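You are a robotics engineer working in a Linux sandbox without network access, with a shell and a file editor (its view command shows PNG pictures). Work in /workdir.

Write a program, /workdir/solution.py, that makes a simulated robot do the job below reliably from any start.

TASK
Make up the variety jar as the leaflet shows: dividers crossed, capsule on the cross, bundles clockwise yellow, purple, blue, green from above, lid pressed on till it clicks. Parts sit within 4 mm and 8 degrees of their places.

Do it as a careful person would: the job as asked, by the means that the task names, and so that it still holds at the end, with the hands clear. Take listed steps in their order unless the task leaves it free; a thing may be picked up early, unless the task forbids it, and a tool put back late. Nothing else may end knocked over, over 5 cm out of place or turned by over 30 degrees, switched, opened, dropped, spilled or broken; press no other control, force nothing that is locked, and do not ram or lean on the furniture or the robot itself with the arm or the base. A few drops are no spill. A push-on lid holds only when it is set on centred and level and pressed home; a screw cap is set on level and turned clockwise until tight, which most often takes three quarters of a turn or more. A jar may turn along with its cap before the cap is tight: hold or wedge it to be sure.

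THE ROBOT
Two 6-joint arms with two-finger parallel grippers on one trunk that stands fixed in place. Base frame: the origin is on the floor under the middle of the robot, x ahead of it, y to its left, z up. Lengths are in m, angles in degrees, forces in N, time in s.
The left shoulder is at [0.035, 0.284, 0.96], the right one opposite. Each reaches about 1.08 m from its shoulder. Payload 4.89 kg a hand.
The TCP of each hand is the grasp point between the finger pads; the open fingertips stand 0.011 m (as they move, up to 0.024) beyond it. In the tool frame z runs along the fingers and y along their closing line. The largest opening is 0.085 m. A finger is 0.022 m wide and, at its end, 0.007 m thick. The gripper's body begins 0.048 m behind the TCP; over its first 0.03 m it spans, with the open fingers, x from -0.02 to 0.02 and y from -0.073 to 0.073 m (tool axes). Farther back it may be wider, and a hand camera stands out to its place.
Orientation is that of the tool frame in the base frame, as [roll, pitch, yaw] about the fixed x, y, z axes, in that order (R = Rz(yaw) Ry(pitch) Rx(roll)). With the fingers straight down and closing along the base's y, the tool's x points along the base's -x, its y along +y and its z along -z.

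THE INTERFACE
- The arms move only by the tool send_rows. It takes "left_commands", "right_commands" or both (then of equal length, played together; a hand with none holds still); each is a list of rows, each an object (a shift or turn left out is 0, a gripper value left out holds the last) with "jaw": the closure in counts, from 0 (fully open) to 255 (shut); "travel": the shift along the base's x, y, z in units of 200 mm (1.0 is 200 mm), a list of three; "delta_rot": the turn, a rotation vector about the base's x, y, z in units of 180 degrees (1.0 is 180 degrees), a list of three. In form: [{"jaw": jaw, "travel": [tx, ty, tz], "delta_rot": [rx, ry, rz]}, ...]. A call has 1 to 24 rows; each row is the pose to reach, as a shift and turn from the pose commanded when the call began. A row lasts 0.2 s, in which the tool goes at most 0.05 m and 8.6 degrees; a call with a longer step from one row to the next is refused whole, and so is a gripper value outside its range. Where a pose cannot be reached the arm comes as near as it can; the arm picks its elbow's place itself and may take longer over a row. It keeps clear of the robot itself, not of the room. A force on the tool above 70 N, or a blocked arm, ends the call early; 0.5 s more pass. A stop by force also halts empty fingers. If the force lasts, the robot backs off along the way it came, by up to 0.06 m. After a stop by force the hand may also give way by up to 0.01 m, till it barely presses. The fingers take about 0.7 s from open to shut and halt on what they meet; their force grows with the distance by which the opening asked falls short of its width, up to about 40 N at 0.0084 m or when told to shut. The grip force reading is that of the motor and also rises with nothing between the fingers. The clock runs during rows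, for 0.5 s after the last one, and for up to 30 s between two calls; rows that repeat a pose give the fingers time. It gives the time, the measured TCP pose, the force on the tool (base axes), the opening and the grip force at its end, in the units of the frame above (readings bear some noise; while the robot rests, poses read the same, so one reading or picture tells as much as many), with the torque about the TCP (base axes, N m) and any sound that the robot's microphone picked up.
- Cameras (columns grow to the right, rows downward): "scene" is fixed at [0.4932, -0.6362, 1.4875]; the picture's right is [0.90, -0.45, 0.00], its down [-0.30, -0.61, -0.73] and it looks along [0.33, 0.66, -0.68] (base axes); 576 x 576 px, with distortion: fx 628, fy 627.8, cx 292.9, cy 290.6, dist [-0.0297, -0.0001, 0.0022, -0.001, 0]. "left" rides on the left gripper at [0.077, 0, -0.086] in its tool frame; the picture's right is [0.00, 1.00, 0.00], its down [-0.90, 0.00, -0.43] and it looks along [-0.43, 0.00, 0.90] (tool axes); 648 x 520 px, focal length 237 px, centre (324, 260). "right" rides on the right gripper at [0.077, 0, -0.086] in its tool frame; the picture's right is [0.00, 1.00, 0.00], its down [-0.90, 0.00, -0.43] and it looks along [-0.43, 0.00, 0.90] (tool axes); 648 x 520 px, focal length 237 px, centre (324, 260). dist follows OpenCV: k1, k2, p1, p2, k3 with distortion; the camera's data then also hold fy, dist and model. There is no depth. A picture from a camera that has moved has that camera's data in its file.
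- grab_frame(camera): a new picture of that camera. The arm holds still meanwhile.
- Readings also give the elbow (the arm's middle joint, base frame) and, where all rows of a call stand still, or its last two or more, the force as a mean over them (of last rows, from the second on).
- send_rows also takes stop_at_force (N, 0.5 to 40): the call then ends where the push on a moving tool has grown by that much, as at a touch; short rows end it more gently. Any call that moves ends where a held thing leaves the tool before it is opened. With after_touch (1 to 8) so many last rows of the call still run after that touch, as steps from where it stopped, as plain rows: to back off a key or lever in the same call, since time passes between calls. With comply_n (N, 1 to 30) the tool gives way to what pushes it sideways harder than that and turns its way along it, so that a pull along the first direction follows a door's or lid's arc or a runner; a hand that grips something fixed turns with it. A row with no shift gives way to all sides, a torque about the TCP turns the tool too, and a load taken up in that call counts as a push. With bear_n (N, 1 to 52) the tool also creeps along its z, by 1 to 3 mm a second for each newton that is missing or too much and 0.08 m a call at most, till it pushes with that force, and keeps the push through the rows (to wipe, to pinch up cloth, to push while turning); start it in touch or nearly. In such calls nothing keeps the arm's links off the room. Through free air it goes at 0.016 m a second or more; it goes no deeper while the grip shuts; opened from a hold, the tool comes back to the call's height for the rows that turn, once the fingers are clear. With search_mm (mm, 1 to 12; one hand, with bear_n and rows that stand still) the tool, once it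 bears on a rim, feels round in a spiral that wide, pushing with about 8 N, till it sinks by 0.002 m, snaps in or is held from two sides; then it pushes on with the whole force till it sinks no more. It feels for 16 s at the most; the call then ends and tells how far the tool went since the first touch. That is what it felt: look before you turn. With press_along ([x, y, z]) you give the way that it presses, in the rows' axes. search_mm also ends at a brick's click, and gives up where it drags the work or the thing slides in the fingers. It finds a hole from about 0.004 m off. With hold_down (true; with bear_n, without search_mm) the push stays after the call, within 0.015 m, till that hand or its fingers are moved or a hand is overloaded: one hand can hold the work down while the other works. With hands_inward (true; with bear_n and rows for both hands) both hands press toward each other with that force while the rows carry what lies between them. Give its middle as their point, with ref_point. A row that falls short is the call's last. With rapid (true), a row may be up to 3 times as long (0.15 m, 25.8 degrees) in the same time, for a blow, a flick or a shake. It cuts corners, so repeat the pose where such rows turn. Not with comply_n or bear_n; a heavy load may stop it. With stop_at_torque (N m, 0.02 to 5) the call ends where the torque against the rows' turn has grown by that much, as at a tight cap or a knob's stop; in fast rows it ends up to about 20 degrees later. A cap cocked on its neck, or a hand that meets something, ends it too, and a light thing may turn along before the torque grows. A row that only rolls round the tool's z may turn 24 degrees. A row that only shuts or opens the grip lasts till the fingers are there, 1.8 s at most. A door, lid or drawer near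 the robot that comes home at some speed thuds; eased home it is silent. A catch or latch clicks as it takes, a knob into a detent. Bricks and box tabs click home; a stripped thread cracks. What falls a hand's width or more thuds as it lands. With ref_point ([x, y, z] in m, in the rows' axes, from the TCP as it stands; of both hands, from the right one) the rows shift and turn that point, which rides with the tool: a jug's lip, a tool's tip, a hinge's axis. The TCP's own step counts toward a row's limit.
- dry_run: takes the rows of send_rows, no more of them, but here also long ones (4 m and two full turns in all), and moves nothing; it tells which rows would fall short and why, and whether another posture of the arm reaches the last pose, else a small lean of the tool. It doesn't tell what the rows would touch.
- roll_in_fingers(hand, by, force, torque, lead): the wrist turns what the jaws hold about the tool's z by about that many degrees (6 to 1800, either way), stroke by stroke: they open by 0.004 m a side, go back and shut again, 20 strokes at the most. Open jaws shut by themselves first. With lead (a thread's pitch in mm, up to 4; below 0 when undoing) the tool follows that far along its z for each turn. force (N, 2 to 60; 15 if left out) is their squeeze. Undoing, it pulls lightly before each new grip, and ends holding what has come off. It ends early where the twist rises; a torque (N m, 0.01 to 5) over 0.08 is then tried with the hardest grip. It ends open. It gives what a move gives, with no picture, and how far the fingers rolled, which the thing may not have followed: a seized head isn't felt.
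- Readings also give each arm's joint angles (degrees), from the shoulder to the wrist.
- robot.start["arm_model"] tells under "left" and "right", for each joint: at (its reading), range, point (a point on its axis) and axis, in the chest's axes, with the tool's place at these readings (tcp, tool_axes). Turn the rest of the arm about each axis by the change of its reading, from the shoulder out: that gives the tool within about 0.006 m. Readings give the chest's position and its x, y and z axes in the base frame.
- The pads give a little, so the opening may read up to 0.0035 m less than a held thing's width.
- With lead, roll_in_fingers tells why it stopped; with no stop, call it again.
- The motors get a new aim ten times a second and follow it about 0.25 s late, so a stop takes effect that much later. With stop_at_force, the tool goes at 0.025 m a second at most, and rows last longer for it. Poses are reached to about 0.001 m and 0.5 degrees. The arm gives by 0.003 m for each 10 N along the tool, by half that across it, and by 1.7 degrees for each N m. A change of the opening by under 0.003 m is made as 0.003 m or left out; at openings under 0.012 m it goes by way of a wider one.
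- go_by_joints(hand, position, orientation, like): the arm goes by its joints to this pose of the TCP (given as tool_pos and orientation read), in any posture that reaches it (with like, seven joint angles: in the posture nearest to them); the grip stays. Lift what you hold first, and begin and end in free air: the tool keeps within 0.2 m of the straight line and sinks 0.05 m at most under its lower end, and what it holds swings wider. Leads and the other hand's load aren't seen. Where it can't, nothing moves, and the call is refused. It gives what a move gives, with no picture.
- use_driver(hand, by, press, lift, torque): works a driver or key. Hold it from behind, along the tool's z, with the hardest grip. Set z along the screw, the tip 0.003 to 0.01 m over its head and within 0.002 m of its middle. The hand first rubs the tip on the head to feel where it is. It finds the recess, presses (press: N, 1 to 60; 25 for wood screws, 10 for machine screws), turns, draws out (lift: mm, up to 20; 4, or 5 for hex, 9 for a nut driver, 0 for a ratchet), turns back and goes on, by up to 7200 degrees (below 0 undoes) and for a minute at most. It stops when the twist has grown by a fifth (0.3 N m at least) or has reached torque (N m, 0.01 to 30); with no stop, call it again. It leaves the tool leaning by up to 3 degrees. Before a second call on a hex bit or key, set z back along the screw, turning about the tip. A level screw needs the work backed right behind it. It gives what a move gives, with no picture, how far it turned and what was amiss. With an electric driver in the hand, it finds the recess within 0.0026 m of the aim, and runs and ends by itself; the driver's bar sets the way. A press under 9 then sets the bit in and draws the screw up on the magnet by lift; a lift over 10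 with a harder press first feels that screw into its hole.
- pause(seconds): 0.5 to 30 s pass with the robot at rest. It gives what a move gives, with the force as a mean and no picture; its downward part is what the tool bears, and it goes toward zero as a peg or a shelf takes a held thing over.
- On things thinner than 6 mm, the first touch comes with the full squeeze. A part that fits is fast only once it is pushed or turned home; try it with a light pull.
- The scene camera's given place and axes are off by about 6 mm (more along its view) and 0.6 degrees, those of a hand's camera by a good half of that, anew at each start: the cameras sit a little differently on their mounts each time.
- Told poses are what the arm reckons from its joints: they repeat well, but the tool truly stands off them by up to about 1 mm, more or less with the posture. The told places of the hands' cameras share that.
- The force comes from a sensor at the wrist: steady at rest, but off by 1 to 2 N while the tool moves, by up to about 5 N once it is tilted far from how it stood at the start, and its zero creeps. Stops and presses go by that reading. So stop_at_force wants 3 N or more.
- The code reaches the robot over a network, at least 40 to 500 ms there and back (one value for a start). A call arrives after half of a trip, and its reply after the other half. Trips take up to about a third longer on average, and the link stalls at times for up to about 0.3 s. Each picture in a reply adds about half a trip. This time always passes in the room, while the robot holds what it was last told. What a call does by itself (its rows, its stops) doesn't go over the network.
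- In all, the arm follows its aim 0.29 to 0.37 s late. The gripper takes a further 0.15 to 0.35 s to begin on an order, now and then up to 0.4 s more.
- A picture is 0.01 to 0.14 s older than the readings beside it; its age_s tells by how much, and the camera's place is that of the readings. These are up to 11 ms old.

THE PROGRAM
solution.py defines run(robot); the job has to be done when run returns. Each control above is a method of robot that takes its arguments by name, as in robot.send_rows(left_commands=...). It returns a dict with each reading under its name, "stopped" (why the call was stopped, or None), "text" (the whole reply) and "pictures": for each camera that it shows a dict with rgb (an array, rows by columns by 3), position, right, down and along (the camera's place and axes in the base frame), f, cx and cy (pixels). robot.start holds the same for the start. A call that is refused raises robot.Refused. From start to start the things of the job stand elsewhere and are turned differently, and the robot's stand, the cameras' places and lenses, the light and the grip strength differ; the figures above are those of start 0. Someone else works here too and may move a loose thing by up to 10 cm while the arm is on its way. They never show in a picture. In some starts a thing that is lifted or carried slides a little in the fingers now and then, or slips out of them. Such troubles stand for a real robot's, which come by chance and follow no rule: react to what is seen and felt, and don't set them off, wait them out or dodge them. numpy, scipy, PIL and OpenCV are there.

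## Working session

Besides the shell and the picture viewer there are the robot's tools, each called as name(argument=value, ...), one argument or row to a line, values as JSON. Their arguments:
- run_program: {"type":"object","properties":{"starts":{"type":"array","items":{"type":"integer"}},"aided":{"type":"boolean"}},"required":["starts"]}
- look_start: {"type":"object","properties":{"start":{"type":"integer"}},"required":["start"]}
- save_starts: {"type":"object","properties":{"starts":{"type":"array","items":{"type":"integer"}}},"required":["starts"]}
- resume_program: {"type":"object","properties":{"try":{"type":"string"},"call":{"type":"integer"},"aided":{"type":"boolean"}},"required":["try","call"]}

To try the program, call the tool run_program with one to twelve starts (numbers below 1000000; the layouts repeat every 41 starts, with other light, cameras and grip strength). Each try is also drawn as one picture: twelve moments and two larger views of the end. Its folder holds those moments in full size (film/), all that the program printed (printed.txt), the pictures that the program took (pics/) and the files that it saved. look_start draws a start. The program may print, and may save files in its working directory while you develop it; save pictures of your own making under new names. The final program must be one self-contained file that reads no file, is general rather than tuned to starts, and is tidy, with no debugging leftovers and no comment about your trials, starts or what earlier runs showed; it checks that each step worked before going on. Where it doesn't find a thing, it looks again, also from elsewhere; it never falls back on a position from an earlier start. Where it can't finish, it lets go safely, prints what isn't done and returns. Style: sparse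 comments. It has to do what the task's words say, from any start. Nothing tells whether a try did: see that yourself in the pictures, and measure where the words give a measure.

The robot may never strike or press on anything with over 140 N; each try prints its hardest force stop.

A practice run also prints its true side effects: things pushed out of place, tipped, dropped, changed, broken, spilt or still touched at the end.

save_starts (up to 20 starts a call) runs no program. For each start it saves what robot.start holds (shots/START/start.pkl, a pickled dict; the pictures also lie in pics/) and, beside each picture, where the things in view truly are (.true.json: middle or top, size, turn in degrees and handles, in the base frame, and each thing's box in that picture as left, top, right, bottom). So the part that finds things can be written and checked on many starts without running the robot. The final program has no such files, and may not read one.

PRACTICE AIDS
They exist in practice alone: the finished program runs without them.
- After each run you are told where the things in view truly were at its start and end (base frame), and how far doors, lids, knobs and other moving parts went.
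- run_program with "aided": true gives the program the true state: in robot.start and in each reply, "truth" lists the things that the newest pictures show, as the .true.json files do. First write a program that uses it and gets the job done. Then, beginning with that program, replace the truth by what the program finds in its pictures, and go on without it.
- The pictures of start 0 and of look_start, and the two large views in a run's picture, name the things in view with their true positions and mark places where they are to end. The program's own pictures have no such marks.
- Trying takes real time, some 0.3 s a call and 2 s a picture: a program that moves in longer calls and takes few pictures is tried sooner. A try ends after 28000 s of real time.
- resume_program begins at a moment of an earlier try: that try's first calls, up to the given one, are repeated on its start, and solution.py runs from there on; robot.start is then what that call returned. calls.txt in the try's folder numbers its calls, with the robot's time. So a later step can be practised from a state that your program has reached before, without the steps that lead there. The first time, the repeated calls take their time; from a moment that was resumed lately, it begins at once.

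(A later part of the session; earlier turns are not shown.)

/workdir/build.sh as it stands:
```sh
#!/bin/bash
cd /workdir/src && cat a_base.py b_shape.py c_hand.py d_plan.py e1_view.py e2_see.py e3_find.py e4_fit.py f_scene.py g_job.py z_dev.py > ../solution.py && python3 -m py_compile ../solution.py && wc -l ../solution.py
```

```bash
cd /workdir && ./build.sh && wc -l src/*.py solution.py && cat src/a_base.py src/b_shape.py src/c_hand.py
```

```text
1331 ../solution.py
    84 src/a_base.py
    60 src/b_shape.py
   150 src/c_hand.py
    54 src/d_plan.py
    91 src/e1_view.py
    56 src/e2_see.py
    57 src/e3_find.py
   181 src/e4_fit.py
   275 src/f_job_aided.py
   198 src/f_scene.py
   388 src/g_job.py
    38 src/x_exp.py
    12 src/z_dev.py
  1331 solution.py
  2975 total
"""Makes up the variety jar: crossed dividers, capsule, four bundles and the lid."""
import itertools
from contextlib import suppress
from dataclasses import dataclass, replace
from functools import cached_property, partial

import cv2
import numpy as np
from scipy.ndimage import map_coordinates, maximum_filter1d
from scipy.optimize import least_squares
from scipy.spatial.transform import Rotation

UP = np.array([0.0, 0.0, 1.0])

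# Heights above the floor and sizes of the parts, in m.
TABLE = 0.740
JAR_FLOOR, JAR_RIM, JAR_INNER, JAR_OUTER = 0.750, 0.888, 0.0525, 0.0545
HOLDER_TOP, HOLDER_RADIUS = 0.770, 0.0745
CARD, CARD_TOP, STAND_TOP = 0.101, 0.849, 0.770
CROSS_TOP = JAR_FLOOR + CARD
CAPSULE_RADIUS, CAPSULE_HEIGHT, CAPSULE_SLOT = 0.009, 0.024, 0.009
BUNDLE_RADIUS, BUNDLE_HEIGHT, BUNDLE_TOP = 0.019, 0.110, 0.854
LID_RADIUS, LID_HEIGHT, KNOB_RADIUS = 0.0555, 0.034, 0.0128
CAPSULE_SEAT, BUNDLE_SEAT, LID_SEAT = CROSS_TOP + CAPSULE_HEIGHT - CAPSULE_SLOT, JAR_FLOOR + BUNDLE_HEIGHT, 0.877
STRAY = 0.0022
FIRST, SECOND = "slot-up divider", "slot-down divider"
QUARTERS = {"purple": (1, 1), "blue": (1, -1), "green": (-1, -1), "yellow": (-1, 1)}

FULL_GAP = 0.0852
CRUISE = 0.96
UPPER_ARM, FOREARM = 0.425, 0.392
CAMERA = np.array([0.077, 0.0, -0.086])


class Trouble(Exception):
    """A step could not be done."""


class OutOfReach(Trouble):
    """No grasp will do."""


def unit(degrees):
    return np.array([np.cos(np.radians(degrees)), np.sin(np.radians(degrees))])


def bearing(vector):
    return np.degrees(np.arctan2(vector[1], vector[0]))


def wrap(degrees, period=360.0):
    return (degrees + period / 2) % period - period / 2


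def point(xy, z):
    return np.array([xy[0], xy[1], z], float)


def turn(axis, degrees):
    (cos, sin), matrix = unit(degrees), np.eye(3)
    i, j = {"x": (1, 2), "y": (2, 0), "z": (0, 1)}[axis]
    matrix[[i, i, j, j], [i, j, i, j]] = cos, -sin, sin, cos
    return matrix


def angle_between(axes, others):
    return np.degrees(Rotation.from_matrix(axes @ others.T).magnitude())


def attitude(heading, lean=0.0):
    """Fingers down, tipped by `lean` toward `heading` and closing across it."""
    return turn("z", heading) @ turn("y", 180 - lean)


def heading_of(axes):
    _, _, z, w = Rotation.from_matrix(axes @ turn("y", 180)).as_quat()
    return wrap(2 * bearing([w, z]))


def tip_length(gap):
    """How far the fingertips stand beyond the TCP."""
    return np.sqrt(0.0575 ** 2 - (gap / 2 - 0.0057) ** 2) - 0.033


def box_points(xs, ys, zs, spacing=0.007):
    ticks = [np.linspace(a, b, 2 + int(abs(b - a) / spacing)) for a, b in (xs, ys, zs)]
    grid = np.stack(np.meshgrid(*ticks, indexing="ij"), -1)
    skin = np.ones(grid.shape[:3], bool)
    skin[1:-1, 1:-1, 1:-1] = False
    return grid[skin]


def gripper_points(gap):
    """Points on the outside of the gripper and its camera, in the tool frame."""
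    tip, face = tip_length(gap), gap / 2
    knuckle = 0.062 + 0.011 * gap / FULL_GAP
    depths = [tip, tip - 0.007, tip - 0.008, tip - 0.047, tip - 0.056, -0.060, -0.078]
    across = [face + 0.007, face + 0.007, face + 0.013, face + 0.031, face + 0.036, knuckle, knuckle]
    along = [0.011, 0.011, 0.0135, 0.0135, 0.0135, 0.018, 0.020]
    parts = []
    for z in np.arange(tip, -0.079, -0.004):
        x, y = (np.interp(-z, np.negative(depths), v) for v in (along, across))
        parts.append(box_points((-x, x), (-y, y), (z, z), 0.012))
    ring = np.array([unit(a) for a in range(0, 360, 15)])
    parts += [np.c_[0.043 * ring, np.full(len(ring), z)] for z in np.arange(-0.074, -0.2, -0.012)]
    parts.append(box_points((0.060, 0.098), (-0.017, 0.017), (-0.115, -0.078), 0.012))
    parts.append(box_points((-0.062, -0.04), (-0.018, 0.018), (-0.125, -0.084), 0.012))
    return np.unique(np.vstack(parts), axis=0)


def finger_corners(gap):
    """The corners of each fingertip and of the links behind it, in the tool frame."""
    tip, face = tip_length(gap), gap / 2
    for side in (-1, 1):
        pad = [(x, side * (face + y), tip + z) for x in (-0.011, 0.011) for y, z in
               ((0, 0), (0.007, 0), (0.014, -0.008), (0, -0.038), (0.026, -0.038))]
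        link = [(x, side * (face + y), tip + z) for x in (-0.016, 0.016) for y, z in
                ((0, -0.036), (0.03, -0.036), (0.04, -0.06), (-0.012, -0.07))]
        yield from (np.array(pad), np.array(link))


def cylinder(centre, radius, top):
    return lambda p: np.maximum(np.hypot(*(p[:, :2] - centre).T) - radius, p[:, 2] - top)


def block(centre, yaw, half, top):
    axes = np.array([unit(yaw), unit(yaw + 90)]).T
    return lambda p: np.maximum((abs((p[:, :2] - centre) @ axes) - half).max(1), p[:, 2] - top)


def jar_wall(centre):
    return lambda p: np.maximum(JAR_INNER - np.hypot(*(p[:, :2] - centre).T), p[:, 2] - JAR_RIM)


def board(start, end, slope=29.0, top=1.01):
    """The leaflet, leaning away from the robot behind its lower edge."""
    length = np.linalg.norm(end - start)
    along = (end - start) / length
    front = np.array([-along[1], along[0]]) * np.sign(along[1])
    normal = point(front * np.cos(np.radians(slope)), np.sin(np.radians(slope)))
    return lambda p: np.max([(p - point(start, TABLE)) @ normal, p[:, 2] - top,
                             abs((p[:, :2] - start) @ along - length / 2) - length / 2], 0)


class Hand:
    def __init__(self, robot, side):
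        self.robot, self.side = robot, side
        self.inward = -1 if side == "left" else 1
        self.base = np.add(robot.start["chest position"], robot.start["arm_model"][side]["point"][0])
        self.mount, self.table_colour = np.zeros(6), None
        self.held = self.reserve = 0.0
        self.read(robot.start)
        self.aim, self.aim_axes = self.position, self.axes

    def read(self, reply):
        self.position = np.array(reply[self.side + "_tool_pos"])
        self.axes = Rotation.from_euler("xyz", reply[self.side + "_orientation"], degrees=True).as_matrix()
        self.force = np.array(reply[self.side + "_force"])
        self.gap = reply[self.side + "_finger_gap"]
        self.heard = str(reply.get("heard") or "")

    def wrist(self, position, axes):
        """The reach to spare at a pose (below 0 if out of range) and the middles of the wrist's joints."""
        last = position - 0.242 * axes[:, 2]
        offset = (last - self.base)[:2]
        swing = bearing(offset) - self.inward * np.degrees(np.arcsin(min(1, 0.134 / np.hypot(*offset))))
        normal = point(unit(swing + 90), 0)
        link = np.cross(axes[:, 2], normal)
        link /= np.linalg.norm(link)
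        middle = last - 0.1 * link
        first = middle - self.inward * 0.134 * normal
        arm = first - self.base
        length = np.linalg.norm(arm)
        bend = np.arccos(min(1, (FOREARM ** 2 + length ** 2 - UPPER_ARM ** 2) / (2 * FOREARM * length)))
        pitch = np.degrees(np.arccos(arm[2] / length) + bend) + bearing([link[:2] @ unit(swing), link[2]])
        twist = bearing([-link @ axes[:, 0], link @ axes[:, 1]])
        free = pitch < 266 and abs(twist) < 160 and abs(heading_of(axes) - swing) < 170
        return (UPPER_ARM + FOREARM - self.reserve - length if free else -1), np.array([last, middle, first])

    def spare(self, position, axes):
        return self.wrist(position, axes)[0]

    def clearance(self, position, axes, shape, obstacles):
        points, joints = position + shape @ axes.T, self.wrist(position, axes)[1]
        return min(min(solid(points).min(), solid(joints).min() - 0.06) for solid in obstacles)

    def follow(self, poses, gap=None, **options):
        """Runs through the poses; False if a touch ended the move."""
        jaw = {} if gap is None else {"jaw": int(round(np.clip(255 * (1 - gap / FULL_GAP), 0, 255)))}
        for first in range(0, len(poses), 20):
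            chunk = poses[first:first + 20]
            rows = [{"travel": ((p - self.aim) / 0.2).tolist(),
                     "delta_rot": (Rotation.from_matrix(r @ self.aim_axes.T).as_rotvec() / np.pi).tolist(), **jaw}
                    for p, r in chunk]
            try:
                reply = self.robot.send_rows(**{self.side + "_commands": rows}, **options)
            except self.robot.Refused as refusal:
                raise Trouble(f"a move was refused: {refusal}") from refusal
            self.read(reply)
            LOG(self, reply, chunk[-1], options)  # dev
            self.aim, self.aim_axes = chunk[-1]
            miss, twist = np.linalg.norm(self.position - self.aim), angle_between(self.axes, self.aim_axes)
            if reply["stopped"] or miss > (0.008 if options else 0.003):
                self.aim = self.position
            elif not options:
                self.aim = self.aim + (self.position - self.aim) / 4
            if twist > (0.8 if reply["stopped"] else 1.5):
                self.aim_axes = self.axes
            if self.gap < self.held / 2 or "left the tool" in str(reply["stopped"]):
                self.held = 0.0
                raise Trouble("it slipped out of the fingers")
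            if reply["stopped"]:
                if not options:
                    raise Trouble("the arm was stopped: " + reply["stopped"])
                return False
            if miss > 0.008 or twist > 4:
                self.reserve += 0.004
                raise Trouble("the arm fell short")
        return True

    def path(self, *goals, step=0.04):
        """Poses along straight legs; the heading turns without passing the wrist's stop."""
        poses, (p0, r0) = [], (self.aim, self.aim_axes)
        for p1, r1 in goals:
            swing = heading_of(r1) - heading_of(r0)
            rest = Rotation.from_matrix(turn("z", -swing) @ r1 @ r0.T).as_rotvec()
            angle = np.hypot(swing, np.degrees(np.linalg.norm(rest)))
            count = max(1, int(np.ceil(max(np.linalg.norm(p1 - p0) / step, angle / 7.5))))
            poses += [(p0 + (p1 - p0) * t, turn("z", swing * t) @ Rotation.from_rotvec(rest * t).as_matrix() @ r0)
                      for t in np.arange(1, count + 1) / count]
            p0, r0 = p1, r1
        return poses

    def move(self, position, axes=None, step=0.04, gap=None, **options):
        axes = self.aim_axes if axes is None else axes
        return self.follow(self.path((np.asarray(position, float), axes), step=step), gap, **options)

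    def shift(self, vector, **options):
        return self.move(self.aim + vector, **options)

    def open(self, gap):
        self.held = 0.0
        self.follow([(self.aim, self.aim_axes)], gap)

    def grip(self, width):
        """Shuts the fingers; True if they hold something of about that width."""
        self.follow([(self.aim, self.aim_axes)], 0.0)
        if 0.94 * width - 0.0009 < self.gap < 1.4 * width + 0.0005:
            self.held = width
        return self.held > 0

    def within_reach(self, position, axes, spare=0.012):
        """The position, drawn toward the arm's base as far as need be."""
        inward = point(unit(bearing(self.base - position)), 0)
        options = (position + drawn * inward for drawn in np.arange(0, 0.2, 0.003))
        return next((option for option in options if self.spare(option, axes) > spare), position)

    def travel(self, position, axes, level=CRUISE, gap=None):
        """Rises to `level`, crosses over and comes gently down to the pose."""
        descends = position[2] < level - 0.002
        above = self.within_reach(point(position, level), axes) if descends else position
        rise = [(self.within_reach(point(self.aim, level), self.aim_axes), self.aim_axes)]
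        poses = self.path(*(rise if self.aim[2] < level - 0.002 else ()), (above, axes), step=0.035)
        self.follow([(self.within_reach(p, r, 0.004), r) for p, r in poses[:-1]] + poses[-1:], gap)
        if descends:
            self.approach(position, axes, 8)

    def approach(self, position, axes, force):
        if not self.move(position, axes, step=0.02, stop_at_force=force):
            raise Trouble("something is in the way")

    def lower(self, z, force=4.0):
        """Goes down to the height, or till it touches; True if it got there freely."""
        rest = self.force[2]
        arrived = self.move(point(self.aim, z), step=0.02, stop_at_force=force)
        return arrived and self.force[2] - rest < 0.75 * force

    def sink(self, z, force):
        """Lowers again after each touch, as long as that gains depth."""
        before = np.inf
        while self.position[2] < before - 0.0005:
            before = self.position[2]
            if self.lower(z, force):
                return

    def bear(self, poses, force):
        """Runs through the poses while pressing along the fingers."""
        self.follow(poses, bear_n=force)
        self.aim = self.position

    def park(self):
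        self.travel(np.array([0.45, -0.48 * self.inward, 1.1]), attitude(0), level=1.02, gap=FULL_GAP)
```

```bash
cd /workdir && cat src/g_job.py src/z_dev.py
```

```text
def spiral(radius, step, bias=(0.0, 0.0)):
    """Offsets within the radius, the nearest to `bias` first."""
    count = round(radius / step)
    cells = grid((-count, count + 1), (-count, count + 1), 1).reshape(-1, 2) * step
    cells = cells[np.hypot(*cells.T) < 1.01 * radius]
    return cells[np.argsort(np.hypot(*(cells - bias).T) * cells.any(1), kind="stable")]


class Job(Scene):
    def __init__(self, robot):
        super().__init__(robot)
        self.origin, self.clicked = None, False

    def take(self, name, plan, opening, lift=0.06):
        """Grips the part by the plan's grasp; gives the grasp, the part's top and a picture of it in the fingers."""
        hand = plan(self.hands).hand
        self.inspect(hand)
        self.locate(name, hand)
        grasp = plan([hand])
        for rise in (lift, grasp.depth + 0.012):
            pose = grasp.pose(self.tops[name] + rise * UP, grasp.heading)
            if rise == lift:
                hand.travel(*pose, gap=opening)
            else:
                hand.approach(*pose, 5)
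            if not self.unmoved(name, self.snap(hand, "pre_" + name)):
                raise Trouble("it has moved")
        top = self.tops[name]
        self.origin = grasp.pose(top, grasp.heading)
        if not (hand.move(*self.origin, step=0.02, stop_at_force=6) and hand.grip(grasp.width)):
            hand.open(opening)
            raise Trouble("the fingers missed it")
        view = self.snap(hand, "grip_" + name)
        self.forget(name)
        hand.shift(lift * UP, step=0.02)
        return grasp, top, view

    def withdraw(self, hand):
        hand.move(hand.within_reach(point(hand.aim, max(0.945, hand.aim[2] + 0.02)), hand.aim_axes), step=0.015)

    def let_go(self, hand):
        """Sets a held part back where it came from, and lifts the hand clear."""
        if hand.held:
            position, axes = self.origin
            with suppress(Trouble):
                hand.travel(position + 0.03 * UP, axes, level=1.02)
                hand.lower(position[2] - 0.002, 3)
            hand.open(hand.gap + 0.016)
        self.withdraw(hand)

    def take_card(self, name, settings):
        def plan(hands):
            grasps = [Grasp(hand, 0, lean, offset, depth, 0.002) for hand in hands for lean in range(-10, 36, 5)
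                      for offset in (-0.008, 0, 0.008, 0.016, 0.024) for depth in (0.015, 0.024)]
            headings = [wrap(self.card_yaws[name]), wrap(self.card_yaws[name] + 180)]
            return best_grasp(grasps, self.tops[name], headings, 0.03, 0.045, self.obstacles(name), settings)
        return self.take(name, plan, 0.03, 0.045)[0]

    def enter(self, hand, pose, along):
        """Brings a divider through the jar's mouth; gives the shift along its width that this took."""
        position, axes = pose(JAR_RIM + 0.025)
        hand.travel(position, axes, level=position[2])
        self.snap(hand, "over")  # dev
        for shift in np.outer([0, 0.002, -0.002, 0.004, -0.004, 0.007, -0.007], along):
            hand.move(position + shift, axes)
            if hand.follow([(p + shift, r) for p, r in map(pose, (JAR_RIM, JAR_RIM - 0.015))], stop_at_force=3):
                return shift
            hand.shift(0.005 * UP)
        raise Trouble("it does not pass the rim")

    def first_divider(self):
        """It goes in leaning toward the robot, so that it settles that way."""
        def pose(grasp, heading, foot):
            sunk = (JAR_RIM - foot) / (JAR_RIM - JAR_FLOOR)
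            tilt = turn("y", -10 + 7 * sunk)
            return grasp.pose(point(self.jar + [0.007 * sunk, 0], foot) + CARD * tilt @ UP, heading, tilt)

        def settings(grasp):
            for heading in (-90, 90):
                yield heading, [pose(grasp, heading, z) for z in (JAR_FLOOR + 0.001, 0.8, 0.85, JAR_RIM + 0.025)], \
                    [jar_wall(self.jar)]

        grasp = self.take_card(FIRST, settings)
        hand, heading = grasp.hand, grasp.goal_heading
        shift = self.enter(hand, lambda foot: pose(grasp, heading, foot), [0, 1, 0])
        poses = [pose(grasp, heading, z) for z in np.linspace(JAR_RIM - 0.025, JAR_FLOOR + 0.001, 9)]
        hand.follow([(p + shift, r) for p, r in poses], stop_at_force=3)
        if hand.position[2] > poses[-1][0][2] + grasp.depth:
            raise Trouble("it sticks in the jar")
        hand.open(0.013)
        hand.shift(0.03 * UP, step=0.005)

    def second_divider(self):
        """Short strokes against the leaning first divider stand that up till the slots mesh."""
        def pose(grasp, foot):
            return grasp.pose(point(self.jar, foot + CARD), 0)

        def lowest(grasp):
            return JAR_FLOOR + grasp.depth + 0.006

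        def settings(grasp):
            yield 0, [pose(grasp, z) for z in (lowest(grasp) - 0.003, JAR_RIM + 0.025)], [jar_wall(self.jar)]

        grasp = self.take_card(SECOND, settings)
        hand = grasp.hand
        shift = self.enter(hand, lambda foot: pose(grasp, foot), [1, 0, 0])
        goal, axes = pose(grasp, lowest(grasp))
        goal = goal + shift
        ahead = np.array([0.001, 0, 0]) * (-1 if fit_edge(self.inspect(hand), self.jar)[1][0] > self.jar[0] else 1)
        hand.move(point(goal, pose(grasp, 0.815)[0][2]), step=0.02, stop_at_force=3)
        hand.move(point(goal - 2 * ahead, hand.aim[2]))
        log = []  # dev
        for cycle in range(16):
            hand.lower(goal[2], 3)
            log.append(round(hand.position[2] - goal[2] + lowest(grasp), 3))  # dev
            if hand.position[2] < goal[2] + 0.004:
                break
            stroke = (1, -1, -3, -3, -1, 1, 3) if cycle else (-1, 1, 3)
            hand.follow([(point(goal + k * ahead, hand.position[2] + 0.0002), axes) for k in stroke])
        else:
            NOTE("mesh", np.array(log))  # dev
            raise Trouble("the slots do not mesh")
        NOTE("mesh", len(log))  # dev
        hand.move(point(goal - 1.5 * ahead, hand.aim[2]))
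        hand.open(0.013)

    def free_spot(self, near, but):
        cells = lift(grid((0.66, 0.82), (-0.4, 0.4), 0.01).reshape(-1, 2), 0.745)
        room = np.min([solid(cells) for solid in self.obstacles(but)[1:]], 0)
        return cells[np.argmax(room.clip(0, 0.09) - 0.1 * np.hypot(*(cells - near)[:, :2].T)), :2]

    def set_capsule_aside(self):
        """Takes it at a slant out of a cramped place and stands it in the open."""
        spot = point(self.free_spot(self.tops["capsule"], "capsule"), TOPS["capsule"])
        solids = [lambda p, solid=solid: solid(p) + 0.003 for solid in self.obstacles("capsule")]

        def pose(grasp, heading, rise):
            return replace(grasp, roll=grasp.roll / 2).pose(spot + rise * UP, heading)

        def settings(grasp):
            for heading in range(-150, 151, 30):
                yield heading, [pose(grasp, heading, rise) for rise in (0, 0.16)], solids

        def plan(hands):
            grasps = [Grasp(hand, 0, lean, offset, 0.008, 0.018, roll) for hand in hands for lean in range(-10, 56, 5)
                      for offset in (-0.0075, 0, 0.0075) for roll in (0, 15, -15, 29, -29)]
            return best_grasp(grasps, self.tops["capsule"], range(-175, 180, 5), 0.03, 0.06, solids, settings)

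        grasp = self.take("capsule", plan, 0.03)[0]
        NOTE(grasp.hand.side, grasp.heading, grasp.lean, grasp.roll, grasp.offset, grasp.hand.gap)  # dev
        grasp.hand.travel(*pose(grasp, grasp.goal_heading, 0.015))
        grasp.hand.lower(grasp.hand.aim[2] - 0.022, 3)
        grasp.hand.open(0.034)
        self.withdraw(grasp.hand)
        self.tops["capsule"] = spot

    def capsule(self):
        def settings(grasp):
            for heading in (-45, 0, 45):
                yield heading, [grasp.pose(point(self.jar, z), heading) for z in (0.866, 0.925)], [jar_wall(self.jar)]

        def plan(hands):
            grasps = [Grasp(hand, 0, lean, 0, 0.012, 0.018) for hand in hands for lean in range(-10, 26, 5)]
            return best_grasp(grasps, self.tops["capsule"], range(-165, 180, 15), 0.036, 0.06,
                              self.obstacles("capsule"), settings)

        try:
            self.locate("capsule", self.nearer(self.tops["capsule"]))
            plan(self.hands)
        except OutOfReach:
            self.set_capsule_aside()
        grasp, top, view = self.take("capsule", plan, 0.032)
        hand = grasp.hand
        cross, yaw = self.needed_cross(hand)
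        heading = grasp.goal_heading + wrap(grasp.heading + yaw - slit_yaw(view, top) - grasp.goal_heading, 90)
        resting = point(cross, CROSS_TOP + CAPSULE_HEIGHT)
        hand.travel(*grasp.pose(resting + 0.05 * UP, heading))
        for twist in (0, 4, -4):
            hand.move(*grasp.pose(resting + 0.016 * UP, heading))
            view = self.snap(hand, "near_capsule")
            sights = {slide: fit_disc(view, resting + (0.016 - slide) * UP, 0.001)
                      for slide in np.arange(-0.004, 0.0111, 0.001)}
            slide = max(sights, key=lambda slide: sights[slide][0])
            heading += wrap(yaw - slit_yaw(view, point(sights[slide][1], resting[2] + 0.016 - slide)), 90)
            for offset in spiral(0.0025, 0.0011):
                position, axes = grasp.pose(resting + point(offset, slide), heading + twist)
                hand.move(position + 0.0025 * UP, axes)
                hand.sink(position[2] - CAPSULE_SLOT - 0.002, 4)
                if hand.position[2] < position[2] - 0.007:
                    NOTE("peck", twist, offset * 1000, "slide %.0f sunk %.1f" % (slide * 1000, (position[2] - hand.position[2]) * 1000))  # dev
                    hand.open(0.028)
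                    self.straighten(hand)
                    return
                hand.move(position + 0.0025 * UP)
        raise Trouble("it does not slip onto the cross")

    def straighten(self, hand):
        """Turns the cross square by the capsule, round which the open fingers stand."""
        position, axes = hand.aim, hand.aim_axes
        for _ in range(3):
            self.withdraw(hand)
            self.inside = None
            cross, yaw = self.needed_cross(hand)
            if abs(yaw) < 3:
                return
            NOTE("straighten", yaw)  # dev
            hand.travel(position, axes, gap=0.028)
            if hand.grip(2 * CAPSULE_RADIUS):
                axes = turn("z", -yaw) @ axes
                hand.move(position, axes)
            hand.open(0.028)

    def needed_cross(self, hand):
        cross = self.cross(hand)
        if cross is None:
            raise Trouble("the dividers are not crossed")
        return cross

    def quarter(self, colour, hand):
        """The spot in a bundle's quarter that is as far from the dividers as from the wall."""
        cross, yaw = self.needed_cross(hand)
        outward = turn("z", yaw)[:2, :2] @ QUARTERS[colour]
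        reach = JAR_INNER - BUNDLE_RADIUS - (cross - self.jar) @ outward / np.sqrt(2)
        return cross + outward * (reach + BUNDLE_RADIUS + 0.001) / (1 + np.sqrt(2))

    def bundle(self, colour):
        """The fingers do not fit into the jar beside it, so it slides down the last part of the way."""
        def settings(grasp):
            spot = self.jar + 0.022 * np.array(QUARTERS[colour])
            for heading in range(-90, 91, 15):
                yield heading, [grasp.pose(point(spot, z), heading) for z in (0.915, 1.02)], \
                    [cylinder(self.jar, JAR_OUTER, JAR_RIM)]

        def plan(hands):
            grasps = [Grasp(hand, 0, lean, 0, 0.018, 0.0375) for hand in hands for lean in range(0, 36, 5)]
            return best_grasp(grasps, self.tops[colour], range(-90, 91, 15), 0.06, 0.06, self.obstacles(colour), settings)

        spot = self.quarter(colour, plan(self.hands).hand)
        grasp = self.take(colour, plan, 0.06)[0]
        hand, outward = grasp.hand, np.array(QUARTERS[colour])
        high, axes = grasp.pose(point(spot, JAR_RIM + BUNDLE_HEIGHT + 0.022), grasp.goal_heading)
        low = grasp.pose(point(spot, JAR_RIM + 0.003 + grasp.depth + 0.011 * np.sin(np.radians(grasp.lean))), 0)[0][2]
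        hand.travel(high, axes, level=high[2])
        self.snap(hand, "over")  # dev
        offset = np.zeros(2)
        for depth, bias in ((high[2] - 0.035, -0.001 * outward), (low, 0.001 * outward)):
            for step in offset + spiral(0.0045, 0.0015, bias):
                hand.move(point(high[:2] + step, hand.aim[2]))
                if hand.lower(depth, 3):
                    if step.any(): NOTE("bundle search", round(depth, 3), step * 1000)  # dev
                    offset = step
                    break
                hand.shift(0.003 * UP)
            else:
                raise Trouble("it does not go into its quarter")
        hand.open(hand.gap + 0.001)
        hand.open(0.046)
        self.centre_bundles()

    def sight_bundle(self, colour, hand):
        """The middle of the bundle in that quarter and the shift to its place; None if it is not there."""
        goal = (self.quarter(colour, hand) + self.jar + 0.022 * np.array(QUARTERS[colour])) / 2
        score, middle = fit_crimps(self.inspect(hand), point(goal, BUNDLE_SEAT), 0.007)
        return (middle, goal - middle) if score > 0.28 else None

    def centre_bundles(self):
        for _ in range(4):
            hand, self.inside = self.out[0], None
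            self.withdraw(hand)
            sights = list(filter(None, (self.sight_bundle(colour, hand) for colour in QUARTERS)))
            if not any(self.walk(middle, shift) for middle, shift in sights if np.linalg.norm(shift) > STRAY):
                return

    def walk(self, middle, shift):
        """Shifts a bundle in the jar: the shut fingertips press beside its middle and turn it about that spot."""
        hand, shape, options = self.nearer(middle), gripper_points(0.0), []
        solids = [jar_wall(self.jar), cylinder(self.jar, CAPSULE_RADIUS - 0.001, CAPSULE_SEAT - 0.003)]
        for angle, arm, heading in itertools.product(range(0, 360, 15), (0.009, 0.012), range(-75, 76, 15)):
            way = shift @ unit(angle + 90)
            swing = np.clip(np.degrees(1.15 * way / arm), -25, 25)
            pivot = point(middle - arm * unit(angle), BUNDLE_SEAT + tip_length(0.0))
            poses = [(pivot, attitude(heading + swing * t)) for t in np.linspace(0, 1, 7)]
            if abs(way) > 0.6 * np.linalg.norm(shift):
                room = min(merit(hand, [pose], shape, solids) for pose in poses[::6])
                options.append((room + 10 * abs(way) / np.linalg.norm(shift) + 100 * arm, poses))
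        score, poses = max(options, key=lambda option: option[0])
        NOTE("walk", (middle - self.jar) * 1000, shift * 1000, "%.1f" % score)  # dev
        if score == -np.inf:
            return False
        self.use(hand)
        pivot, axes = poses[0]
        hand.travel(pivot + 0.008 * UP, axes, gap=0.0)
        if not hand.lower(pivot[2] - 0.004, 3):
            hand.bear(poses, 6)
        hand.shift(0.012 * UP)
        return True

    def lid(self):
        seat = LID_SEAT + LID_HEIGHT

        def settings(grasp):
            for heading in range(-90, 91, 15):
                yield heading, [grasp.pose(point(self.jar, z), heading) for z in (seat, 0.95)], \
                    [cylinder(self.jar, JAR_OUTER, JAR_RIM)]

        def plan(hands):
            grasps = [Grasp(hand, 0, lean, 0, 0.018, 0.0253) for hand in hands for lean in range(0, 26, 5)]
            return best_grasp(grasps, self.tops["lid"], range(-90, 91, 15), 0.05, 0.06, self.obstacles("lid"), settings)

        grasp = self.take("lid", plan, 0.05)[0]
        hand = grasp.hand
        position, axes = grasp.pose(point(self.jar, seat), grasp.goal_heading)
        hand.travel(position + 0.038 * UP, axes)
        self.snap(hand, "over")  # dev
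        for offset in spiral(0.003, 0.0015):
            hand.move(point(position[:2] + offset, hand.aim[2]))
            for force in (3, 12, 22):
                hand.lower(position[2] - 0.025, force)
                if force == 3: NOTE("%.1f" % ((hand.position - position)[2] * 1000))  # dev
                if "snap" in hand.heard:
                    NOTE("lid", offset * 1000, force, "%.1f" % ((hand.position - position)[2] * 1000))  # dev
                    self.clicked = True
                    hand.open(0.045)
                    return
            NOTE("lid no", offset * 1000, "%.1f" % ((hand.position - position)[2] * 1000), hand.force)  # dev
            hand.shift(0.02 * UP)
        raise Trouble("it does not click home")

    def in_place(self, name, hand):
        """Whether the part shows in its place in the jar."""
        if name == "lid":
            view = self.look(hand, point(self.jar, 1.08), tag="inside")
            top, miss = fit_upright(view, "warm", LID_OUTLINE, point(self.jar, LID_SEAT + LID_HEIGHT), 0.01)
            return self.clicked and miss < 2 and np.linalg.norm(top[:2] - self.jar) < 0.005
        view = self.inspect(hand)
        if name == FIRST:
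            score, middle, yaw = fit_edge(view, self.jar)
            return score > 0.13 and abs(yaw - 90) < 7
        cross = self.cross(hand)
        if cross is None:
            return False
        if name == SECOND:
            return abs(cross[1]) < 7
        if name == "capsule":
            return fit_disc(view, point(cross[0], CAPSULE_SEAT), 0.002)[0] > 0.15
        return self.sight_bundle(name, hand) is not None

    def find(self, name):
        if name in (FIRST, SECOND) and name not in self.tops and "stand" in self.tops:
            self.locate_card(name, self.nearer(self.tops["stand"]))
        if name not in self.tops:
            self.survey()
        if name not in self.tops:
            raise Trouble("it was not found")

    def place(self, name, step):
        for _ in range(8):
            try:
                self.find(name)
                step()
            except Trouble as trouble:
                print(f"{name}: {trouble}")
            with suppress(Trouble):
                hand, self.inside = self.out[0], None
                self.let_go(hand)
                if name not in self.tops and self.in_place(name, hand):
                    self.placed.append(name)
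                    return
        raise Trouble("too many attempts")

    def run(self):
        steps = {FIRST: self.first_divider, SECOND: self.second_divider, "capsule": self.capsule,
                 **{colour: partial(self.bundle, colour) for colour in QUARTERS},
                 "lid": self.lid}
        try:
            self.calibrate()
            for name, step in steps.items():
                self.place(name, step)
        except Trouble as trouble:
            print(f"Stopped ({trouble}). Not done:", ", ".join(name for name in steps if name not in self.placed))
        with suppress(Trouble):
            self.use(None)


def run(robot):
    Job(robot).run()


import pickle as _pk
_n = [0]
np.set_printoptions(precision=3, suppress=True)
def NOTE(*a): print(*a, end="; ")
def LOG(hand, reply, pose, options):
    s = reply["stopped"]
    if s and "changed by as much" not in str(s): print("   !", hand.side, s, hand.position, hand.gap, "t", reply["t"])
    if reply.get("heard") and "snap" not in str(reply["heard"]): print("   heard", reply["heard"], reply["t"])
def SAVE(hand, o, tag):
    _n[0] += 1
    pic = dict(o["pictures"][hand.side]); pic["png"] = cv2.imencode(".png", pic.pop("rgb"))[1]
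    _pk.dump(dict(pic=pic, p=hand.position, R=hand.axes, gap=hand.gap, side=hand.side, mount=hand.mount, tc=hand.table_colour, truth=o.get("truth")), open(f"{_n[0]:03d}_{hand.side}_{tag.replace(' divider', '')}.pkl", "wb"))
```

```bash
cd /workdir && cat src/d_plan.py src/e1_view.py src/e2_see.py src/e3_find.py
```

```text
@dataclass
class Grasp:
    """A way to take a part by its top and to set it into the jar."""
    hand: Hand
    heading: float
    lean: float
    offset: float
    depth: float
    width: float
    roll: float = 0.0
    goal_heading: float = 0.0

    @property
    def soundness(self):
        return self.depth / 0.012 - abs(self.lean) / 30 - abs(self.roll) / 8 - abs(self.offset) / 0.03

    def pose(self, top, heading, tilt=np.eye(3)):
        """The tool's pose when the middle of the held part's top is at `top`."""
        axes = tilt @ attitude(heading, self.lean) @ turn("x", self.roll)
        inside = tilt @ point(self.offset * unit(heading), -self.depth)
        reach = tip_length(self.width) - self.depth * abs(np.sin(np.radians(self.roll)))
        return top + inside - reach * axes[:, 2], axes


def merit(hand, poses, shape, obstacles):
    """Rates poses, the first of them the lowest, by reach and clearance: 4 at best, -inf if they will not do."""
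    spare = min(hand.spare(*pose) for pose in poses)
    clear = hand.clearance(*poses[0], shape, obstacles) if spare > 0.006 else 0
    return min(spare, 0.025) / 0.025 + 3 * min(clear, 0.014) / 0.014 if clear > 0.003 else -np.inf


def best_grasp(grasps, top, headings, opening, rise, obstacles, settings):
    """Picks the grasp that suits both the taking and the setting down.

    `settings(grasp)` yields a heading at the goal, the poses needed there and the obstacles there.
    """
    wide, narrow = (gripper_points(gap) for gap in (opening, grasps[0].width + 0.012))
    best, best_score = None, -np.inf
    for grasp in sorted(grasps, key=lambda grasp: -grasp.soundness):
        if grasp.soundness + 8 < best_score:
            break
        takes = [(h, grasp.pose(top, h)) for h in headings]
        taking, heading = max((merit(grasp.hand, [(p, r), (p + rise * UP, r)], wide, obstacles) - abs(h) / 400, h)
                              for h, (p, r) in takes)
        if grasp.soundness + taking + 4 > best_score:
            setting, goal = max((merit(grasp.hand, poses, narrow, solids) - abs(h) / 400, h)
                                for h, poses, solids in settings(grasp))
            if grasp.soundness + taking + setting > best_score:
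                best, best_score = replace(grasp, heading=heading, goal_heading=goal), grasp.soundness + taking + setting
    if best is None:
        raise OutOfReach("no grasp reaches it")
    return best


# Hue, its tolerance and the range of saturation, in log colour ratios about the paper's white.
TINTS = {"yellow": (-80, 13, 0.5, 9), "green": (-135, 30, 0.28, 9), "blue": (149, 30, 0.3, 9),
         "purple": (58, 28, 0.25, 9), "orange": (-47, 12, 0.65, 9), "pink": (-2, 22, 0.15, 0.6),
         "lid": (-22, 14, 0.42, 9), "wood": (-58, 12, 0.27, 0.7),
         "warm": (-42, 22, 0.3, 9), "white": (0, 360, -1, 0.085)}
WHITE_FROM_TABLE = np.array([-0.08, 0.13])


def ramp(value, width):
    return np.clip(0.5 + value / width, 0, 1)


def lift(xy, z):
    return np.concatenate([xy, np.broadcast_to(z, xy.shape[:-1])[..., None]], -1)


def grid(xs, ys, step):
    return np.stack(np.meshgrid(np.arange(*xs, step), np.arange(*ys, step), indexing="ij"), -1)


def circle(count):
    return unit(np.arange(count) * 360 / count).T


def rings(*profile, count=8):
    return np.vstack([lift(radius * circle(count if radius else 1), z) for radius, z in profile])


class View:
    """A picture from a hand's camera, with that hand's corrections applied."""

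    def __init__(self, picture, hand):
        self.hand, self.gap = hand, hand.gap
        self.tool, self.tool_axes = hand.position, hand.axes
        self.rgb = picture["rgb"].astype(np.float32)
        self.told_eye = np.array(picture["position"], float)
        self.told_axes = np.array([picture["right"], picture["down"], picture["along"]], float).T
        self.matrix = np.array([[picture["f"], 0, picture["cx"] - 0.5],
                                [0, picture.get("fy", picture["f"]), picture["cy"] - 0.5], [0, 0, 1]])
        if picture.get("dist") is not None:
            self.rgb = cv2.undistort(self.rgb, self.matrix, np.array(picture["dist"], float))
        self.masks = {}
        self.set_mount(hand.mount)

    def set_mount(self, mount):
        self.eye = self.told_eye + self.told_axes @ mount[:3]
        self.axes = self.told_axes @ Rotation.from_rotvec(mount[3:]).as_matrix()

    def pixels(self, points):
        local = (np.asarray(points) - self.eye) @ self.axes
        return (local @ self.matrix.T)[..., :2] / np.maximum(local[..., 2:], 1e-3)

    def ground(self, pixels, z):
        flat = (pixels - self.matrix[:2, 2]) / self.matrix.diagonal()[:2]
        rays = lift(flat, 1.0) @ self.axes.T
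        return (self.eye + rays * (z - self.eye[2]) / np.minimum(rays[..., 2:], -1e-3))[..., :2]

    def sample(self, image, points):
        pixels = self.pixels(points)
        return map_coordinates(image, [pixels[..., 1], pixels[..., 0]], order=1, cval=np.nan)

    def table_colour(self):
        cells = lift(grid((0.64, 0.95), (-0.5, 0.5), 0.01), TABLE)
        return np.array([np.nanmedian(self.sample(self.rgb[..., k] + self.blind, cells)) for k in range(3)])

    @cached_property
    def blind(self):
        """NaN where the hand's own fingers hide the scene, 0 elsewhere."""
        hidden = np.zeros(self.rgb.shape[:2], np.uint8)
        for part in finger_corners(self.gap):
            hull = cv2.convexHull(self.pixels(self.tool + part @ self.tool_axes.T).round().astype(np.int32))
            cv2.fillConvexPoly(hidden, hull, 1)
        hidden[410:] = 1
        return np.where(cv2.dilate(hidden, np.ones((9, 9))), np.nan, 0).astype(np.float32)

    @cached_property
    def tone(self):
        """Hue, saturation and brightness against the table's."""
        rgb = (cv2.GaussianBlur(self.rgb, (0, 0), 0.7) + 2) / (self.hand.table_colour + 2)
        a, b = (np.log(rgb[..., k] / rgb[..., 1]) - w for k, w in zip((0, 2), WHITE_FROM_TABLE))
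        return bearing([a, b]), np.hypot(a, b), rgb.max(2)

    def mask(self, tint):
        if tint not in self.masks:
            (hue, saturation, light), (middle, spread, low, high) = self.tone, TINTS[tint]
            self.masks[tint] = (ramp(spread - abs(wrap(hue - middle)), 8) * ramp(saturation - low, 0.3 * abs(low))
                                * ramp(high - saturation, 0.4 * high)
                                * ramp(light - (0.75 if tint == "white" else 0.2), 0.1) + self.blind)
        return self.masks[tint]


RIM_RADIUS = (JAR_INNER + JAR_OUTER) / 2


def rim_ridge(view, centres, rays, radii):
    """How much brighter it is than beside them at these radii round these centres, at the rim's height."""
    width = 0.0013 + 1.3 * (view.eye[2] - JAR_RIM) / view.matrix[0, 0]
    blue = np.log(view.rgb[..., 2] + 8) + view.blind
    inner, middle, outer = (view.sample(blue, lift(centres + rays * (radii + d), JAR_RIM)) for d in (-width, 0, width))
    return np.nan_to_num(middle - (inner + outer) / 2 - abs(inner - outer) / 4)


def trace_rim(view, guess):
    """The pixels along the jar's rim; None if it does not show."""
    rays = circle(72)
    centres = guess + grid((-0.014, 0.014), (-0.014, 0.014), 0.0007).reshape(-1, 1, 2)
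    centre = centres[rim_ridge(view, centres, rays, RIM_RADIUS).clip(0, 0.15).sum(1).argmax()]
    radii = RIM_RADIUS + np.linspace(-0.003, 0.003, 61)[:, None, None]
    ridge = rim_ridge(view, centre, rays, radii)
    best = ridge.argmax(0)
    clear = (ridge.max(0) > 0.08) & (best > 0) & (best < 60)
    if clear.sum() < 30:
        return None
    return view.pixels(lift(centre + rays * radii[best, 0], JAR_RIM))[clear]


def rim_misses(view, pixels, centre):
    return np.hypot(*(view.ground(pixels, JAR_RIM) - centre).T) - RIM_RADIUS


def fit_rim(view, guess):
    pixels = trace_rim(view, guess)
    if pixels is None:
        return None
    start = np.median(view.ground(pixels, JAR_RIM), 0)
    fit = least_squares(lambda c: rim_misses(view, pixels, c) / 0.0003, start, loss="soft_l1", x_scale=0.001)
    return fit.x if (abs(fit.fun) < 2.5).sum() > 30 else None


def calibrate(views, guess):
    """How the camera truly sits on its mount, and the jar's middle, from views of the rim."""
    state, spread = np.r_[np.zeros(6), guess], np.array([0.003] * 3 + [0.006] * 3)

    def misses(x):
        for view in views:
            view.set_mount(x[:6])
        return np.concatenate([rim_misses(view, pixels, x[6:]) / 0.0003 for view, pixels in traces]
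                              + [3 * x[:6] / spread])

    for _ in range(2):
        traces = [(view, pixels) for view in views if (pixels := trace_rim(view, state[6:])) is not None]
        if len(traces) < 3:
            return None
        state = least_squares(misses, state, loss="soft_l1", x_scale=0.001).x
    return state[:6], state[6:]


# What each thing looks like standing at the origin: a tint, whether it shows, and the points where.
LOOKS = {
    "jar": [("warm", True, rings((0, JAR_FLOOR), (0.03, JAR_FLOOR))),
            ("white", True, rings((0.066, HOLDER_TOP), count=12)),
            ("white", False, rings((0.09, TABLE)))],
    "lid": [("lid", True, rings((0.028, 0.746), (0.044, 0.746))),
            ("wood", True, rings((0.006, TABLE + LID_HEIGHT), count=4)),
            ("white", False, rings((0.066, TABLE)))],
    "capsule": [("white", True, rings((0.002, TABLE + CAPSULE_HEIGHT), count=3)),
                ("warm", True, rings((0.0085, TABLE + CAPSULE_HEIGHT - 0.002))),
                ("orange", True, rings((0.008, 0.758), (0.005, 0.752), count=4)),
                ("warm", False, rings((0.022, 0.75)))],
    "stand": [("warm", True, rings((0.012, STAND_TOP), (0.045, STAND_TOP))),
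              ("pink", True, rings((0.03, 0.79), (0.04, 0.81), (0.035, 0.83), count=12))],
    **{colour: [(colour, True, rings((0.007, 0.755), (0.007, 0.775), (0.007, 0.795), count=3)),
                (colour, True, rings((0.008, 0.825), (0.008, 0.84), count=4)),
                (colour, False, rings((0.032, 0.84)))] for colour in QUARTERS}}


def likeness(view, name, cells):
    """How much the picture looks as if the thing stood on each cell; NaN where it cannot tell."""
    score = 1.0
    for tint, shows, points in LOOKS[name]:
        values = view.sample(view.mask(tint), lift(cells, 0.0)[:, None] + points)
        known = np.isfinite(values).mean(1)
        share = np.nan_to_num(values).mean(1) / np.where(known > (0.5 if shows else 0), known, np.nan)
        score = score * (share if shows else 1 - share)
    return score


def around(middle, reach, step):
    return middle + grid((-reach, reach), (-reach, reach), step).reshape(-1, 2)


def vote(views, name, cells):
    """The cell that suits the two best views best, and its score."""
    scores = np.sort([np.nan_to_num(likeness(view, name, cells)) for view in views], 0)[-2:].mean(0)
    return cells[scores.argmax()], scores.max()


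def find_leaflet(views):
    """The ends of the leaflet's lower edge; None if it does not show."""
    step, half = 0.004, 0.145
    cells = grid((0.8, 1.25), (-0.55, 0.55), step)
    samples = np.array([view.sample(view.mask("white"), lift(cells, TABLE)) for view in views])
    white = np.nan_to_num(samples).sum(0) / np.isfinite(samples).sum(0).clip(1)
    offsets, best = grid((-40, 41), (-40, 41), 1) * step, (0.4, None)
    for yaw in range(-45, 46, 2):
        behind, along = offsets @ unit(yaw), abs(offsets @ unit(yaw + 90))
        kernel = np.sign(behind) * (abs(behind) < 0.016) * (along < half)
        score = cv2.filter2D(white, -1, kernel / (kernel > 0).sum(), borderType=cv2.BORDER_REPLICATE)
        if score.max() > best[0]:
            middle = cells.reshape(-1, 2)[score.argmax()]
            best = score.max(), (middle - half * unit(yaw + 90), middle + half * unit(yaw + 90))
    return best[1]
```

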